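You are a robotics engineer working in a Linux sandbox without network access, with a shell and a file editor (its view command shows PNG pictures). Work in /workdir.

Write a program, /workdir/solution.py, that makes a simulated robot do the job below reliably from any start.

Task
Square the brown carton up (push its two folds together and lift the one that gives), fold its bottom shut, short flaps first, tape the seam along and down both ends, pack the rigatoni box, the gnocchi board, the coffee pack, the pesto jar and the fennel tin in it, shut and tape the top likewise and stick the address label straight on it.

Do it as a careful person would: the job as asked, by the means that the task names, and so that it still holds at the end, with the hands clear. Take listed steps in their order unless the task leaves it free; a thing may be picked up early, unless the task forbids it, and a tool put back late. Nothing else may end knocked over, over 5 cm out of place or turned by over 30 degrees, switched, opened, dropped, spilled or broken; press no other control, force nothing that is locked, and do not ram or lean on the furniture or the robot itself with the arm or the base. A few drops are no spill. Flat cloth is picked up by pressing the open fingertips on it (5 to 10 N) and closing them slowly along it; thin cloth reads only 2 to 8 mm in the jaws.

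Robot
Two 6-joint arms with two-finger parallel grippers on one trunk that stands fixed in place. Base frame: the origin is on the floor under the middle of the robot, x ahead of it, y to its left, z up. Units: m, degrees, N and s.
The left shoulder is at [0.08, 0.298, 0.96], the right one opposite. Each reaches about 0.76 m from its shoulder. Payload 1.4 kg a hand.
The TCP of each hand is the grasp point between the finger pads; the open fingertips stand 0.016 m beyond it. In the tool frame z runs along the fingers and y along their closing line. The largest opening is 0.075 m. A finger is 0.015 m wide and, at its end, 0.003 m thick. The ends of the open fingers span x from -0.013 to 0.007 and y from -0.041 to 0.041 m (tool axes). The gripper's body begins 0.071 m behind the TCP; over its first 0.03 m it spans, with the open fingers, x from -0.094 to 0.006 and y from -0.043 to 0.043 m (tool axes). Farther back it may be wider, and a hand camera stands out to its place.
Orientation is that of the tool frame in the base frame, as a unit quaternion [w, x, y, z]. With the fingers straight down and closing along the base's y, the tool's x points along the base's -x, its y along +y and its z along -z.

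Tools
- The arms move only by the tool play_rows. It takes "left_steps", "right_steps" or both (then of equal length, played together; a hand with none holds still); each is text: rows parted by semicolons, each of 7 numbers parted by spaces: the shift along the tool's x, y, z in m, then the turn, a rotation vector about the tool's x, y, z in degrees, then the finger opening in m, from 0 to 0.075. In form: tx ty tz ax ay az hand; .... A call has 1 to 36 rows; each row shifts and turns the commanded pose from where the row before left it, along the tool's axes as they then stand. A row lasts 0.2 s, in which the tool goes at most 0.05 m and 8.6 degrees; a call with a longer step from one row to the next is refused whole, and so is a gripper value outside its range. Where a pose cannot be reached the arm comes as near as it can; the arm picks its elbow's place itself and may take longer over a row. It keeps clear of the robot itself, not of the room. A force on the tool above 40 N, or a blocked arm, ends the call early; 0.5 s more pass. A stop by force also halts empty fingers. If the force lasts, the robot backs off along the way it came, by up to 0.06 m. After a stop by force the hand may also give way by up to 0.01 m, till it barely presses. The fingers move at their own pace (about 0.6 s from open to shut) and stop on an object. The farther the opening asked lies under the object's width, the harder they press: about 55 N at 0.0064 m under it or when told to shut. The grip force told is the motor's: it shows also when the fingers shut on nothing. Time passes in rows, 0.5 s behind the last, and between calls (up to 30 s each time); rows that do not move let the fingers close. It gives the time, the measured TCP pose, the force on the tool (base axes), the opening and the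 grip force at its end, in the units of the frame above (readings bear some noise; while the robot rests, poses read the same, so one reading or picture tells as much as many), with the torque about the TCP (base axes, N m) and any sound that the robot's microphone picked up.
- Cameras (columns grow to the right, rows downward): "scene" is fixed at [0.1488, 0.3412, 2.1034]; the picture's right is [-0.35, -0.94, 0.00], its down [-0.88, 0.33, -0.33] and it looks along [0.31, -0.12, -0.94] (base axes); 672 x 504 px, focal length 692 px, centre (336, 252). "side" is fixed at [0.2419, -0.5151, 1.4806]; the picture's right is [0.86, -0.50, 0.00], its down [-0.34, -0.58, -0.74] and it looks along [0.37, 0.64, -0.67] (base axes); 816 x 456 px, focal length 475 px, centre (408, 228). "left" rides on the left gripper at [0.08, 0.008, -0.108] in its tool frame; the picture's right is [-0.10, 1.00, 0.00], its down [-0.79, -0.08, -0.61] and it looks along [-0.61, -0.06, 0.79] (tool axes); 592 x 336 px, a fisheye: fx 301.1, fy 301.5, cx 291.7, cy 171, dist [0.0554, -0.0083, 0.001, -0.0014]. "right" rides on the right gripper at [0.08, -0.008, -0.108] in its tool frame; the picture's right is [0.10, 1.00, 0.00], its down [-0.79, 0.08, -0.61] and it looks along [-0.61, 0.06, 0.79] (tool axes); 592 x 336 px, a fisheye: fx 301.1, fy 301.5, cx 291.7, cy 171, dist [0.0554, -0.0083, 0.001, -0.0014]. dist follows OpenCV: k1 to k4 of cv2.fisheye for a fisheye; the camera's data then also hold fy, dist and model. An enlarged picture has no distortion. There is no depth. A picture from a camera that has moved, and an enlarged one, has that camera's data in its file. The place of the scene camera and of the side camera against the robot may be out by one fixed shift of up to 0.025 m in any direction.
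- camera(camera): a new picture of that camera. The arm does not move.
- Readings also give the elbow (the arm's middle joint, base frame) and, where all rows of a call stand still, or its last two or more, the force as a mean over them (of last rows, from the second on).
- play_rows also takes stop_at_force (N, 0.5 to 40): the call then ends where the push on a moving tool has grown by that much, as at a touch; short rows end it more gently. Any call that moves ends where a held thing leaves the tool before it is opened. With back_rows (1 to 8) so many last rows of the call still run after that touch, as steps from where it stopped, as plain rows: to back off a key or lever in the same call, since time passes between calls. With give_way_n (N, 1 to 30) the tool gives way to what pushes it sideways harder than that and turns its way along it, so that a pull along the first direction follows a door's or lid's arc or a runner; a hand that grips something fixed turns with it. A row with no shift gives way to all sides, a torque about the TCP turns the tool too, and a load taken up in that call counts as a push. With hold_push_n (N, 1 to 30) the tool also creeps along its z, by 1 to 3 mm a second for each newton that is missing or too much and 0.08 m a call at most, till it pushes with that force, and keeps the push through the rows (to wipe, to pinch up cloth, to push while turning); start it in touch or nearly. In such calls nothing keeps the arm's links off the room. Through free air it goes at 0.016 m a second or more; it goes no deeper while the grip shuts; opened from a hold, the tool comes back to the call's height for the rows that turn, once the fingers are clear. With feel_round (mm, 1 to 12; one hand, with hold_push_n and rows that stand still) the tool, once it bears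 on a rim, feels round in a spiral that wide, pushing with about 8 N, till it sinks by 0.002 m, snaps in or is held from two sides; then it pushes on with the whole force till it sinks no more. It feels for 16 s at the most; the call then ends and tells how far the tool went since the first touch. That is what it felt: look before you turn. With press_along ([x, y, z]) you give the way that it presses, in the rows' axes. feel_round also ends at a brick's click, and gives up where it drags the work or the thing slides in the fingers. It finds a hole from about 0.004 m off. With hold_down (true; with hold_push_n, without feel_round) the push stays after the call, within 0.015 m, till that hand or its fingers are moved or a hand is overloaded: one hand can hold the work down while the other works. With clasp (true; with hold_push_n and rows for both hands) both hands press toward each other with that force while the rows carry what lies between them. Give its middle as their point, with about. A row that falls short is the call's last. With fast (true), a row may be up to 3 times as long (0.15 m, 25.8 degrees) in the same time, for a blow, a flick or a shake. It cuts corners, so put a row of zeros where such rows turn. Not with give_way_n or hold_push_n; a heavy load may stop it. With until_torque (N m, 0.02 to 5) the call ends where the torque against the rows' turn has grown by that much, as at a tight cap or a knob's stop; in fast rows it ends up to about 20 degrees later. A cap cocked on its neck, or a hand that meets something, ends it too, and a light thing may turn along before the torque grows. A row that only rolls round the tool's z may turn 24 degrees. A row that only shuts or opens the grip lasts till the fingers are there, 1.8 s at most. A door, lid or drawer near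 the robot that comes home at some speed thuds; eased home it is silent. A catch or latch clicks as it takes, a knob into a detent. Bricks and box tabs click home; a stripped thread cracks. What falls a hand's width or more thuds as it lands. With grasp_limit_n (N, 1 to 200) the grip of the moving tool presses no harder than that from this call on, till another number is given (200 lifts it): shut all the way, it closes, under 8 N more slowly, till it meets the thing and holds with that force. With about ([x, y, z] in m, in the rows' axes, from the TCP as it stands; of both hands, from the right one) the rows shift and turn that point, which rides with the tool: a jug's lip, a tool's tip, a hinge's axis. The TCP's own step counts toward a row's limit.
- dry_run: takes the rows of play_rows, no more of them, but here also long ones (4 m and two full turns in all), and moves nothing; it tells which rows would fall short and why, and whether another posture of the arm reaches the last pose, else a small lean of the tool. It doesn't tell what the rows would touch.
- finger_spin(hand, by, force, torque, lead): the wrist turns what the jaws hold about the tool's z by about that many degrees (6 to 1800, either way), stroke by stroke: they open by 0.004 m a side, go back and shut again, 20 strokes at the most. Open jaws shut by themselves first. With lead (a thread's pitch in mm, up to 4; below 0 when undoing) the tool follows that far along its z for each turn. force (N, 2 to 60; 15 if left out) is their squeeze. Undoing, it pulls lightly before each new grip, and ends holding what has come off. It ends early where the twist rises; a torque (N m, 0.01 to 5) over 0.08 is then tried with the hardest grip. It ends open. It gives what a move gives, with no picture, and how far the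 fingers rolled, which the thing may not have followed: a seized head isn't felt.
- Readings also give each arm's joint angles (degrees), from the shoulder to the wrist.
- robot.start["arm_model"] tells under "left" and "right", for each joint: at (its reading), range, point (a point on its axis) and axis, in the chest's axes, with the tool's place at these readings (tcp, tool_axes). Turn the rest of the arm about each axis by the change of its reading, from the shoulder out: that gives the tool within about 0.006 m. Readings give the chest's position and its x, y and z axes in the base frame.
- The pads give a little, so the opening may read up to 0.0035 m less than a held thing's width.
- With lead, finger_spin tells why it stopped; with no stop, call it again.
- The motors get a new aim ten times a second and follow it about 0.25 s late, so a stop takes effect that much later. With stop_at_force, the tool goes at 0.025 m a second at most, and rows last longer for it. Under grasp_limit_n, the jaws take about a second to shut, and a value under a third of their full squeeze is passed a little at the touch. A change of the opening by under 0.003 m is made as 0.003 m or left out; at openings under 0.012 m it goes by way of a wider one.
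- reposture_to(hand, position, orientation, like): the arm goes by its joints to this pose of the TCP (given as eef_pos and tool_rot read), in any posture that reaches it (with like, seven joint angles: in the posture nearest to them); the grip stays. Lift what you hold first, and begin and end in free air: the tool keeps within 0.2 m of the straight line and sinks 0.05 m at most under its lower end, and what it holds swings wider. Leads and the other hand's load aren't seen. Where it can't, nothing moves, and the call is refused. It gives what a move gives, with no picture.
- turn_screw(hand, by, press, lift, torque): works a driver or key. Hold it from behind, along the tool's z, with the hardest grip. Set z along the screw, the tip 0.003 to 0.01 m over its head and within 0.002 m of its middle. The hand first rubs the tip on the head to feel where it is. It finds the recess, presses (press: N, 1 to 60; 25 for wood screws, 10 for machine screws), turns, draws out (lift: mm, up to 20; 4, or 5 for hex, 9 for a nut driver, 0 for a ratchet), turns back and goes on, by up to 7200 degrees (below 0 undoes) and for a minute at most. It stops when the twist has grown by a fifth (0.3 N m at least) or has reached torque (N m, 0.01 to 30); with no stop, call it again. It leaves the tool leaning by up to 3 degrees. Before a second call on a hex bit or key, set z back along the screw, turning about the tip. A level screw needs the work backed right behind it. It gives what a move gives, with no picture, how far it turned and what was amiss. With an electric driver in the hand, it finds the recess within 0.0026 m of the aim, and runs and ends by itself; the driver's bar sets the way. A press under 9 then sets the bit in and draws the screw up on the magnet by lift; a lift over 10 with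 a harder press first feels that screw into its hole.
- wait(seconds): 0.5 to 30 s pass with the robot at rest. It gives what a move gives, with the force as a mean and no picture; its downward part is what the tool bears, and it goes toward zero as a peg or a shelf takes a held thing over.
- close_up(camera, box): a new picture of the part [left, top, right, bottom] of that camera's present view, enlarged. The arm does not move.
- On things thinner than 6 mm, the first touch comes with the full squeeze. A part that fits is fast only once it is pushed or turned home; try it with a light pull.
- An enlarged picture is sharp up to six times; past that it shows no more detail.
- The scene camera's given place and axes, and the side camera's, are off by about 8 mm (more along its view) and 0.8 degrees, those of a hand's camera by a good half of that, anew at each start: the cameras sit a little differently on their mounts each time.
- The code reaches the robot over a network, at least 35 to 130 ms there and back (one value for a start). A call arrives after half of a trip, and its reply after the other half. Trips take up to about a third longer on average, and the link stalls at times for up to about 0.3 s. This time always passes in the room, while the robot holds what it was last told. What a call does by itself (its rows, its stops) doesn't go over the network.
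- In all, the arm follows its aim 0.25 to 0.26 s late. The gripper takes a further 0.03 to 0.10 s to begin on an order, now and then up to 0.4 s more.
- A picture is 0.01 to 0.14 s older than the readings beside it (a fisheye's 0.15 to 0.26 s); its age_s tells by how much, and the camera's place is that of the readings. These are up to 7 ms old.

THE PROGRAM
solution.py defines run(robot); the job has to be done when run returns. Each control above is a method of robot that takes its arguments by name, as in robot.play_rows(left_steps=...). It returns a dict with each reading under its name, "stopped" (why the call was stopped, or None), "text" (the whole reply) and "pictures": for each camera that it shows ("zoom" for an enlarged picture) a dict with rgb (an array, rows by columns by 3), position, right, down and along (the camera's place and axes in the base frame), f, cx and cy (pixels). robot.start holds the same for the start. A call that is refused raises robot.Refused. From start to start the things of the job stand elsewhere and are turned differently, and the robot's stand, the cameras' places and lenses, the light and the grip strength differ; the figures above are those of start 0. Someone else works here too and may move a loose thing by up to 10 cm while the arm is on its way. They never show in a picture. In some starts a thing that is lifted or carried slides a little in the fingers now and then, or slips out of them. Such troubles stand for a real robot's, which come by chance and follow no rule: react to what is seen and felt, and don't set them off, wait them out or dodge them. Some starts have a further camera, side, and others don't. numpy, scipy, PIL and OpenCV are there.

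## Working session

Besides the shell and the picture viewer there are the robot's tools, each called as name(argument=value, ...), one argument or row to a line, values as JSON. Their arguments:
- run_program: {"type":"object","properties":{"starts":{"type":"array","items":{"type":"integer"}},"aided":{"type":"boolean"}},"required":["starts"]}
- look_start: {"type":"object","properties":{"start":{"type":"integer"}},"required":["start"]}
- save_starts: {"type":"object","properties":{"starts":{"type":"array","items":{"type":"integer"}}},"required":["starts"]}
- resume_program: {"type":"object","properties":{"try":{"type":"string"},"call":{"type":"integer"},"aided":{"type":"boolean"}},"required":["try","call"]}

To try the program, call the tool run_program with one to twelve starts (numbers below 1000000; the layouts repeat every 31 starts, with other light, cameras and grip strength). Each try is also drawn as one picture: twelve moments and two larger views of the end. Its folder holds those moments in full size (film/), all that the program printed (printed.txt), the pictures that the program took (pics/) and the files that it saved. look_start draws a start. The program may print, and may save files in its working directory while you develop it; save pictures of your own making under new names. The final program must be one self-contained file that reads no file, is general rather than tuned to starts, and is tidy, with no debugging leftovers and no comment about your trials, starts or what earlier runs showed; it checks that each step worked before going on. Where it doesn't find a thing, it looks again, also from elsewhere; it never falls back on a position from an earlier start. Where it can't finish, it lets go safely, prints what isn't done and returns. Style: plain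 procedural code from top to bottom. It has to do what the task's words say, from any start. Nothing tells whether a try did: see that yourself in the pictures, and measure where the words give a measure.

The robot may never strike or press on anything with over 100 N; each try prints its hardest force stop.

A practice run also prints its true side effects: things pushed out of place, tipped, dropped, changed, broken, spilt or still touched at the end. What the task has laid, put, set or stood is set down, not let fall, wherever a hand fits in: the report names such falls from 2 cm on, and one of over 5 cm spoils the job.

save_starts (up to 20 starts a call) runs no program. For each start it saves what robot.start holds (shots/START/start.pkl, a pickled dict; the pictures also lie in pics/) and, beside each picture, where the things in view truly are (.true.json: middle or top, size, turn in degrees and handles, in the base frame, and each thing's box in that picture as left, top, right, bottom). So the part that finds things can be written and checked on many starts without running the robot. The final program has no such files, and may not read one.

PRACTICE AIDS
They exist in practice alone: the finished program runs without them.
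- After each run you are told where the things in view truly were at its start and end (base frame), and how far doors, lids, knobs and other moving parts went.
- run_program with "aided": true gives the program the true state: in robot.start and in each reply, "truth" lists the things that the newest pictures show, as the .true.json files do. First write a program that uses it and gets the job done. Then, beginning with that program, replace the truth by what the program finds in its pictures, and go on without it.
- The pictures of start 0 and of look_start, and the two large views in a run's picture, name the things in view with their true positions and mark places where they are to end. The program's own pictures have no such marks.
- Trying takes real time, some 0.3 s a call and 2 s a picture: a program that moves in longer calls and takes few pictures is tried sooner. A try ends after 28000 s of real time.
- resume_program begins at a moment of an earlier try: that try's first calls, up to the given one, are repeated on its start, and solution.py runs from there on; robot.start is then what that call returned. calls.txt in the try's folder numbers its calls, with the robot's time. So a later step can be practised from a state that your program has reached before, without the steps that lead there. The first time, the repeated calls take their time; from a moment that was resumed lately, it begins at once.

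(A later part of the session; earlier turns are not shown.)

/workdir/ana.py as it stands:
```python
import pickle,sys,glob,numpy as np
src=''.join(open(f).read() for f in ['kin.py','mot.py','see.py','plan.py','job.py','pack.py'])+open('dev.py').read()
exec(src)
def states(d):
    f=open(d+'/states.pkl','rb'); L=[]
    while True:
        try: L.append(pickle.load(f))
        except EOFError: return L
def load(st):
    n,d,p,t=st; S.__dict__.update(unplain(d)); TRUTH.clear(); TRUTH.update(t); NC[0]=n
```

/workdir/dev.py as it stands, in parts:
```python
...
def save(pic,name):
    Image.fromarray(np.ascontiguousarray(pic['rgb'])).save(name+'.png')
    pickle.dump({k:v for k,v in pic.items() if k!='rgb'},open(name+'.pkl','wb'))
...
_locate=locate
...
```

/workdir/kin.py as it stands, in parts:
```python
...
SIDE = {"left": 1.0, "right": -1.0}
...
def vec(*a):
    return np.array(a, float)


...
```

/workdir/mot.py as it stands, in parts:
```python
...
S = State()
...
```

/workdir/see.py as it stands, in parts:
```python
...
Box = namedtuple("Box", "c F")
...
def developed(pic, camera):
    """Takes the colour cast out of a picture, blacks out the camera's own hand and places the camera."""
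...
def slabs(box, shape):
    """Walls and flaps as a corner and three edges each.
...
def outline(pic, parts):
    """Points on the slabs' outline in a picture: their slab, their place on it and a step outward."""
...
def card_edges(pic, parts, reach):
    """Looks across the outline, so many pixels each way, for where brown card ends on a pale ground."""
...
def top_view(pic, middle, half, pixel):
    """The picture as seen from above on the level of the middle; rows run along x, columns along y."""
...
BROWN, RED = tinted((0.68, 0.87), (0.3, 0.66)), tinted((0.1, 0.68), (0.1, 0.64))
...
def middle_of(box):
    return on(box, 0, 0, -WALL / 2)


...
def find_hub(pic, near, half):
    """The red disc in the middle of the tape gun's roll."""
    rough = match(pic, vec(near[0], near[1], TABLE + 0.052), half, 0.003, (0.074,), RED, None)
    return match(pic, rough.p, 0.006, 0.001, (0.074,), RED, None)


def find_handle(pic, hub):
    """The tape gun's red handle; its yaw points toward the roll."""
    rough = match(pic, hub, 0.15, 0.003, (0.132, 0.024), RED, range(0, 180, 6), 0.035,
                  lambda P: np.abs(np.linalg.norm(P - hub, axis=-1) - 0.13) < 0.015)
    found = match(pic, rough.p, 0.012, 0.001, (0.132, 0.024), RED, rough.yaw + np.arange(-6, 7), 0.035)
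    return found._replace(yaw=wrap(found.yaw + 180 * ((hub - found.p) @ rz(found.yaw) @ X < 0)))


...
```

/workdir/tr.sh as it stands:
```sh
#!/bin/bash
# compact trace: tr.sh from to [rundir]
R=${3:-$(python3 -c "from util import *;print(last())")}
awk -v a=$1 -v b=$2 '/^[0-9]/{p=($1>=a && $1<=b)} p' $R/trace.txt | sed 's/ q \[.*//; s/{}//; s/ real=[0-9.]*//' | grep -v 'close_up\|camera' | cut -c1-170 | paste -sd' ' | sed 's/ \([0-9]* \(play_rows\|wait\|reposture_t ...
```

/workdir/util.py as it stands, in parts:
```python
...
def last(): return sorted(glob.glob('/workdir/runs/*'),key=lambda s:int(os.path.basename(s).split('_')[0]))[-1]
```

```bash
cd /workdir && ./tr.sh 165 177 runs/054_start3; echo; ./tr.sh 193 205 runs/054_start28; echo;  ./tr.sh 249 253 runs/054_start3; ls *.py | paste -sd' '
```

```text
165 t=310.0 r cmd [0.344 -0.056 0.948] err [2 -5 -2] rot [0 0 -1] ff [-3 -1 -8] F [1 -2 5] w 0.0218  ['heard: rip']
166 t=311.8 r cmd [0.328 -0.044 0.946] err [3 -9 -2] rot [-0 0 -1] ff [-3 -1 -8] F [-0 -2 6] w 0.0218
167 t=313.9 l cmd [0.453 -0.061 0.949] err [-1 -1 4] rot [-0 -0 -1] F [2 -0 2] w 0.0000
168 t=315.9 l cmd [0.453 -0.061 0.941] err [7 1 -3] rot [-0 -3 1] ff [0 0 -22] F [0 0 19] w 0.0000  ['heard: rip']
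169 t=319.7 r cmd [0.303 -0.023 0.926] err [-0 -1 -2] rot [-0 1 0] ff [0 0 -1] F [-0 -0 -2] w 0.0218
170 t=321.7 l cmd [0.453 -0.061 0.941] err [3 1 -3] rot [0 -1 1] ff [-3 2 -22] F [-2 1 20] w 0.0000 r cmd [0.308 -0.028 0.925] err [6 -14 4] rot [-1 -1 -2] ff [6 -5 -1] F [-5 7 -2] w 0.0218  ['heard: rip']
171 t=322.9 r cmd [0.319 -0.036 0.917] err [8 -17 6] rot [-2 -2 -2] ff [6 -5 -0] F [-5 8 -2] w 0.0218
172 t=324.1 r cmd [0.329 -0.044 0.897] err [5 -4 3] rot [0 -1 -1] ff [6 -5 0] F [-8 10 -2] w 0.0218  ['heard: rip']
173 t=325.0 r cmd [0.329 -0.044 0.885] err [10 -19 8] rot [-3 -2 -2] ff [5 -6 1] F [-4 -1 -5] w 0.0218  ['heard: rip']
175 t=327.5 r cmd [0.342 -0.055 0.885] err [3 5 2] rot [1 -0 0] ff [3 -2 0] F [-6 4 -6] w 0.0218  ['heard: snap']
177 t=331.1 r cmd [0.305 -0.025 0.987] err [3 -2 -0] rot [-0 -0 -0] F [-1 -2 -8] w 0.0218

193 t=363.5 r cmd [0.347 -0.058 0.948] err [-1 -3 -2] rot [0 0 -1] ff [-2 -1 -8] F [2 -1 6] w 0.0218  ['heard: rip']
194 t=365.3 r cmd [0.332 -0.045 0.946] err [2 -7 -0] rot [-1 0 -1] ff [-2 -1 -8] F [1 -3 3] w 0.0218  ['heard: rip']
195 t=367.5 l cmd [0.456 -0.064 0.949] err [-2 -1 1] rot [-0 -0 -0] F [2 -1 2] w 0.0000
196 t=369.5 l cmd [0.456 -0.064 0.941] err [8 -1 -2] rot [0 -3 1] ff [0 0 -22] F [-0 -0 20] w 0.0000
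197 t=373.4 r cmd [0.306 -0.024 0.926] err [-2 0 -3] rot [-0 1 0] ff [0 0 -1] F [0 1 -1] w 0.0218
198 t=375.4 l cmd [0.456 -0.064 0.941] err [5 -1 -3] rot [0 -1 1] ff [-3 3 -22] F [-1 0 19] w 0.0000 r cmd [0.312 -0.029 0.925] err [5 -14 4] rot [-1 -1 -2] ff [6 -5 -1] F [-6 8 -2] w 0.0218  ['heard: rip']
199 t=376.4 r cmd [0.321 -0.037 0.917] err [1 0 2] rot [0 -0 -1] ff [7 -4 -1] F [-6 8 -4] w 0.0218
200 t=377.7 r cmd [0.322 -0.037 0.897] err [1 1 2] rot [1 -0 -1] ff [7 -5 -2] F [-8 4 -0] w 0.0218  ['heard: rip']
201 t=378.9 r cmd [0.322 -0.037 0.885] err [1 1 -1] rot [1 0 -1] ff [6 -5 -2] F [-5 -0 -5] w 0.0218  ['heard: rip']
203 t=380.2 r cmd [0.323 -0.038 0.877] err [1 1 2] rot [1 0 -0] ff [6 -5 0] F [-6 3 -2] w 0.0218
205 t=382.8 r cmd [0.32 -0.035 0.877] err [-1 7 1] rot [1 0 1] F [-1 1 -6] w 0.0218  ['heard: snap']

250 t=477.1 r cmd [0.404 0.059 0.749] err [5 -1 -0] rot [0 -0 -1] F [0 1 1] w 0.0750
251 t=479.6 {'grasp_limit_n': 12} r cmd [0.404 0.059 0.749] err [5 -1 -1] rot [0 -0 -0] F [-0 0 1] w 0.0516
252 t=480.6 r cmd [0.404 0.059 0.769] err [4 -1 -4] rot [0 0 -0] F [-1 -1 -3] w 0.0516
253 t=483.5 r cmd [0.404 0.059 0.979] err [4 -4 -55] rot [10 -11 -0] F [-4 -4 -2] w 0.0236 !! stopped in row 6 (right hand): the held thing left the tool; the commanded pose is now the measured one ['stopped in row 6 (right hand): the held thing left the to
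a1.py ana.py build.py cal.py cal2.py cal3.py cal4.py col.py dev.py dry.py dry2.py e1.py e10.py e11.py e12.py e13.py e14.py e15.py e16.py e17.py e18.py e19.py e2.py e20.py e21.py e22.py e23.py e24.py e25.py e3.py e4.py e5.py e6.py e7.py e8.py e8b.py e8c.py e9.py f1.py f2.py f3.py gen.py job.py job_old.py job_v2.py job_v3.py kin.py lay.py mont.py mot.py pack.py plan.py see.py slot.py solution.py t.py tab.py tcal.py util.py x.py
```

```bash
cd /workdir && cat > vloc.py <<'E'
# vloc.py run_dir call ... : draws the fit
exec(open('ana.py').read())
def unpack(p):
    rgb=cv2.imdecode(p['rgb'],cv2.IMREAD_UNCHANGED).astype(np.float32); return dict(p,rgb=rgb)
def draw(pics,box,shape):
    out=[]
    for pic in pics:
        im=np.clip(pic['rgb'],0,255).astype(np.uint8).copy(); parts=slabs(box,shape)
        sl,sp,uv,n=outline(pic,parts)
        for u,v in uv: cv2.circle(im,(int(u),int(v)),2,(255,0,0),-1)
        e=card_edges(pic,parts,max(3,5*0.001*pic['f']/np.linalg.norm(middle_of(box)-pic['position'])))
        for u,v in e[2]: cv2.circle(im,(int(u),int(v)),2,(0,255,0),-1)
        out.append(cv2.resize(im,(int(im.shape[1]*336/im.shape[0]),336)))
    return np.hstack(out)
if __name__=='__main__':
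    rows=[]
    for d,c in zip(sys.argv[1::2],sys.argv[2::2]):
        P,gs,a,k,T,g,n=pickle.load(open('runs/%s/loc_%03d.pkl'%(d,int(c)),'rb')); pics=[unpack(p) for p in P]
        watch=lambda b:0; carton_pictures=lambda b:pics
        r=_locate([(Box(*b),x) for b,x in gs],*a,**k); 
        b,sh=(r[:2] if r else (Box(*gs[0][0]),vec(gs[0][1],0,0,0,0,0,0,0,0)))
        sys.stdout.write('%s %s %s %s\n'%(d,c,middle_of(b),r and (r[1].round(0),r[2])))
        rows.append(draw(pics,b,sh))
    w=min(r.shape[1] for r in rows); Image.fromarray(np.vstack([r[:,:w] for r in rows])).save('v/m.png')
E
python3 vloc.py 054_start28 245 054_start3 214
```

```text
054_start28 245 [ 0.469 -0.083  0.828] (array([87.,  0.,  0., -1., -0., 90., 90., 90., 90.]), np.float64(0.4271356783919598))
054_start3 214 [ 0.439 -0.079  0.828] (array([92.,  0., -0., -0.,  0., 90., 90., 90., 90.]), np.float64(0.5159574468085106))
```

View /workdir/v/m.png

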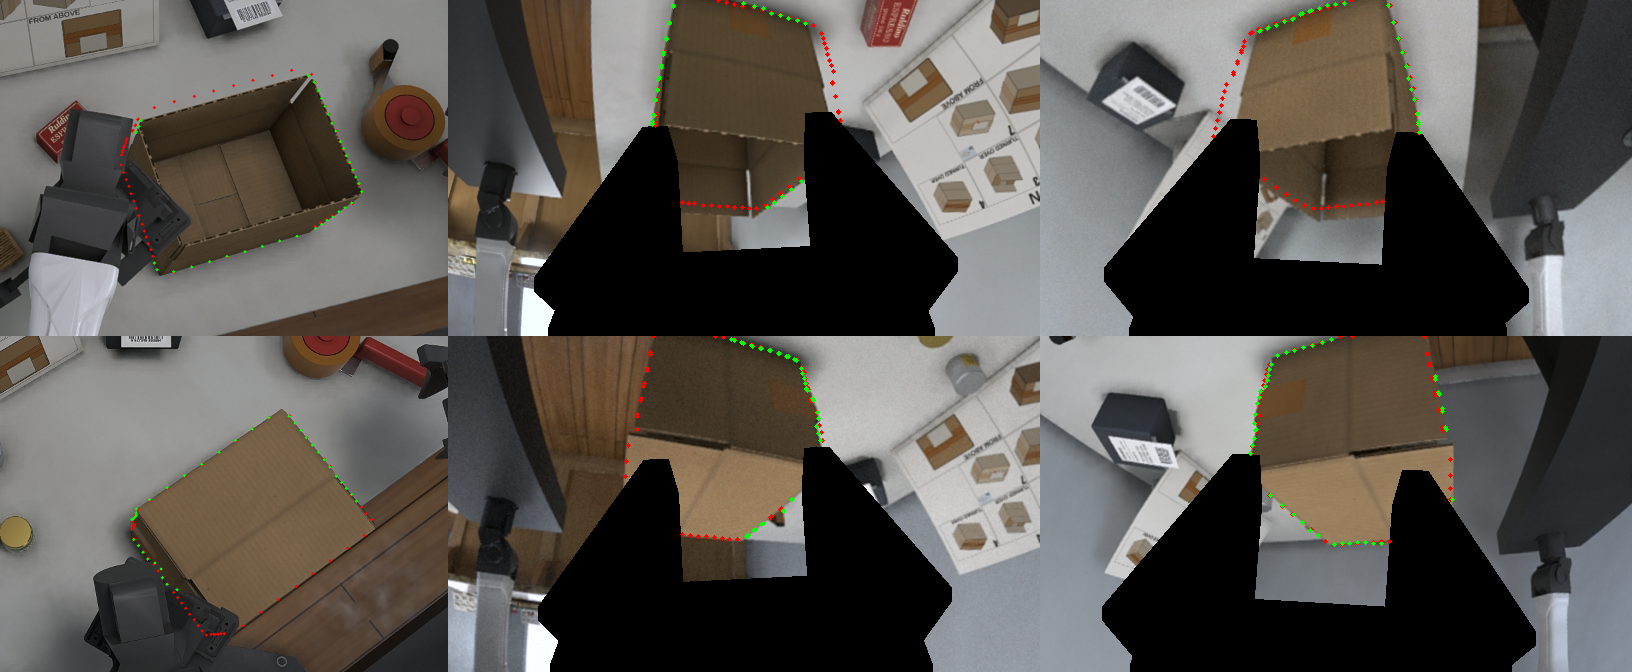

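```bash
cd /workdir && grep -a 'camera\|close_up' runs/054_start28/calls.txt | awk '$1>154 && $1<166' | cut -c1-80; ls runs/054_start28/pics | grep png | awk -F_ '$1>154 && $1<166' | paste -sd' '; ls runs/054_start9/pics | grep png | awk -F_ '$1>134 && $1<146' | paste -sd' '; ./tr.sh 156 165 runs/054_start28 | cut -c1-60;  ./tr.sh 235 242 runs/054_start28 | cut -c1-220
```

```text
155 285.9 s camera
156 286.2 s camera
158 289.8 s camera
160 297.1 s camera
162 299.5 s camera
164 301.9 s camera


157 t=289.7 r cmd [0.373 -0.405 0.916] err [-1 -0 1] rot [0 
159 t=296.9 r cmd [0.383 -0.385 0.916] err [-1 -1 -1] rot [-
161 t=299.4 r cmd [0.376 -0.502 0.919] err [0 0 0] rot [0 0 
163 t=301.8 r cmd [0.379 -0.444 0.919] err [-1 -2 -0] rot [-
165 t=305.2 r cmd [0.382 -0.437 0.89 ] err [-1 -1 -1] rot [-
235 t=447.2 l cmd [0.409 0.088 0.968] err [-1 -1 1] rot [0 -0 -0] F [1 -1 3] w 0.0000 r cmd [0.41 -0.252 0.968] err [1 -3 -1] rot [-1 0 0] F [-1 1 1] w 0.0000
236 t=448.9 l cmd [0.41 0.063 0.868] err [0 -2 2] rot [-0 0 0] F [0 0 3] w 0.0000 r cmd [0.41 -0.227 0.868] err [1 -1 1] rot [-0 0 0] F [0 -2 3] w 0.0000
237 t=451.3 l cmd [0.41 0.042 0.868] err [-1 -3 1] rot [0 -0 -0] ff [0 -7 0] F [1 7 -2] w 0.0000 r cmd [0.41 -0.206 0.868] err [1 -1 -0] rot [-0 0 0] ff [-0 7 0] F [2 -7 -4] w 0.0000
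238 t=456.0 l cmd [0.427 0.044 0.904] err [-2 -1 2] rot [0 -0 0] ff [0 -7 0] F [-7 7 -2] w 0.0000 r cmd [0.427 -0.204 0.904] err [3 0 0] rot [0 -1 0] ff [0 7 0] F [-3 -5 -0] w 0.0000
239 t=458.2 l cmd [0.427 0.044 0.858] err [-3 -1 2] rot [0 0 0] ff [0 -7 0] F [-3 6 1] w 0.0000 r cmd [0.427 -0.204 0.858] err [2 1 2] rot [0 -0 0] ff [0 7 0] F [-0 -5 2] w 0.0000
240 t=459.9 l cmd [0.427 0.07 0.858] err [-1 -2 -1] rot [0 0 0] F [7 -2 -2] w 0.0000 r cmd [0.427 -0.23 0.858] err [1 -1 -1] rot [0 0 -0] F [-7 1 -0] w 0.0000
241 t=461.8 l cmd [0.427 0.09 0.958] err [-1 -1 -1] rot [-0 1 0] F [7 -1 1] w 0.0000 r cmd [0.427 -0.25 0.958] err [-0 -1 -2] rot [-1 1 -0] F [2 0 0] w 0.0000
242 t=465.0 l cmd [0.36 0.13 0.998] err [-0 -2 0] rot [0 0 0] F [-2 2 -3] w 0.0750 r cmd [0.36 -0.29 0.998] err [2 0 -1] rot [0 0 -0] F [0 0 -2] w 0.0750
```

```bash
cd /workdir && ls runs/054_start28/pics | head -5; ls runs/054_start28/pics | wc -l; ls runs/054_start28/pics | tail -3; ls runs/054_start28/pics | grep -a '_right' | grep -av json | paste -sd' ' | cut -c1-700
```

```text
000_left.json
000_left.png
000_right.json
000_right.png
000_scene.json
232
467_right.png
482_zoom.json
482_zoom.png
000_right.png 033_right.png 035_right.png 038_right.png 040_right.png 042_right.png 045_right.png 047_right.png 049_right.png 052_right.png 054_right.png 061_right.png 064_right.png 067_right.png 069_right.png 084_right.png 100_right.png 113_right.png 125_right.png 173_right.png 185_right.png 188_right.png 190_right.png 192_right.png 195_right.png 255_right.png 259_right.png 271_right.png 283_right.png 295_right.png 315_right.png 345_right.png 375_right.png 404_right.png 433_right.png 456_right.png 467_right.png
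```

```bash
cd /workdir && cat >> ana.py <<'E'
import json
def picture(d,name,st=None):
    j=json.load(open(d+'/pics/'+name+'.json')); cam=name.split('_')[1]; cam='scene' if cam=='zoom' else cam
    pic={k:(vec(*v) if isinstance(v,list) and k!='dist' else v) for k,v in j.items()}; pic['rgb']=np.array(Image.open(d+'/pics/'+name+'.png').convert('RGB'))
    S.last={}
    for h in SIDE:
        q=Rot.from_matrix(S.sent[h][1]).as_quat(); S.last.update({h+'_eef_pos':list(S.sent[h][0]),h+'_tool_rot':[q[3],*q[:3]],h+'_grip_width':S.cmd[h].grip})
    return developed(pic,cam)
def out(*a): sys.stdout.write(' '.join(map(str,a))+'\n')
log=lambda *a:0
E
cat > a2.py <<'E'
exec(open('ana.py').read())
d='runs/054_start28'; L={s[0]:s for s in states(d)}; ims=[]
for c,n in ((157,185),(159,188),(161,190),(163,192)):
    load(L[c]); pic=picture(d,'%03d_right'%n); hub=find_hub(pic,S.gun.p,0.2); h=find_handle(pic,hub.p); out(c,hub,h)
    rgb=top_view(pic,S.gun.p,0.2,0.001)[0]; ims.append(np.hstack([np.clip(rgb,0,255),255*RED(rgb)[...,None].repeat(3,2)]))
Image.fromarray(np.vstack([np.hstack(ims[:2]),np.hstack(ims[2:])]).astype(np.uint8)).save('v/m.png')
E
cat runs/054_start28/pics/185_right.json | tr -d ' \n' | cut -c1-400; echo; python3 a2.py
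```

```text
{"position":[0.312,-0.4545,1.1231],"right":[-0.9361,0.3182,-0.1498],"down":[-0.0031,0.4185,0.9082],"along":[0.3517,0.8506,-0.3907],"f":301.1,"cx":291.7,"cy":171.0,"fy":301.5,"dist":[0.0554,-0.0083,0.001,-0.0014],"model":"fisheye","age_s":0.195}

157 Find(p=array([ 0.671, -0.271,  0.792]), yaw=0.0, score=0.19439010322093964) Find(p=array([ 0.799, -0.267,  0.792]), yaw=np.float64(-164.0), score=0.5483682751655579)
159 Find(p=array([ 0.397, -0.202,  0.792]), yaw=0.0, score=0.3264409601688385) Find(p=array([ 0.522, -0.231,  0.792]), yaw=np.float64(-128.0), score=0.38716062903404236)
161 Find(p=array([ 0.45 , -0.412,  0.792]), yaw=0.0, score=0.9210069179534912) Find(p=array([ 0.351, -0.443,  0.792]), yaw=np.float64(12.0), score=0.9730109572410583)
163 Find(p=array([ 0.443, -0.425,  0.792]), yaw=0.0, score=0.562061071395874) Find(p=array([ 0.555, -0.433,  0.792]), yaw=np.float64(146.0), score=0.29793232679367065)
```

View /workdir/v/m.png

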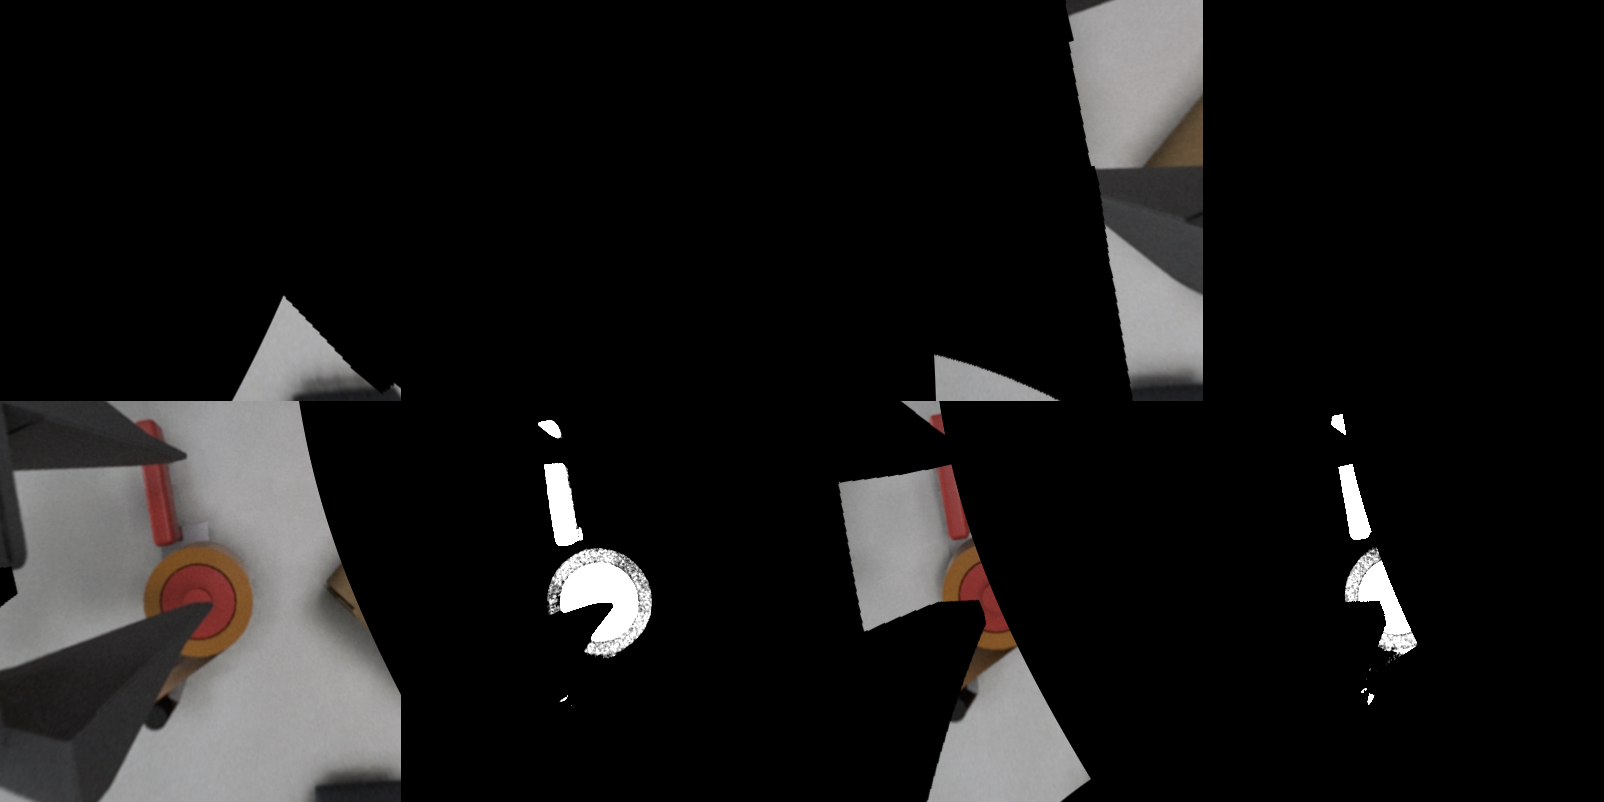

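```bash
cd /workdir && sed -i 's/((157,185),(159,188),(161,190),(163,192))/((157,188),(159,190),(161,192),(163,195))/' a2.py && sed -i 's/0.2,0.001)/0.2,0.0014)/' a2.py && python3 a2.py
```

```text
157 Find(p=array([ 0.467, -0.42 ,  0.792]), yaw=0.0, score=0.9576829075813293) Find(p=array([ 0.349, -0.451,  0.792]), yaw=np.float64(8.0), score=1.4710032939910889)
159 Find(p=array([ 0.443, -0.406,  0.792]), yaw=0.0, score=0.7374156713485718) Find(p=array([ 0.342, -0.447,  0.792]), yaw=np.float64(12.0), score=0.7223069071769714)
161 Find(p=array([ 0.471, -0.422,  0.792]), yaw=0.0, score=0.8258377313613892) Find(p=array([ 0.347, -0.449,  0.792]), yaw=np.float64(9.0), score=0.8859386444091797)
163 Find(p=array([ 0.462, -0.399,  0.792]), yaw=0.0, score=1.5344278812408447) Find(p=array([ 0.346, -0.446,  0.792]), yaw=np.float64(11.0), score=1.3227390050888062)
```

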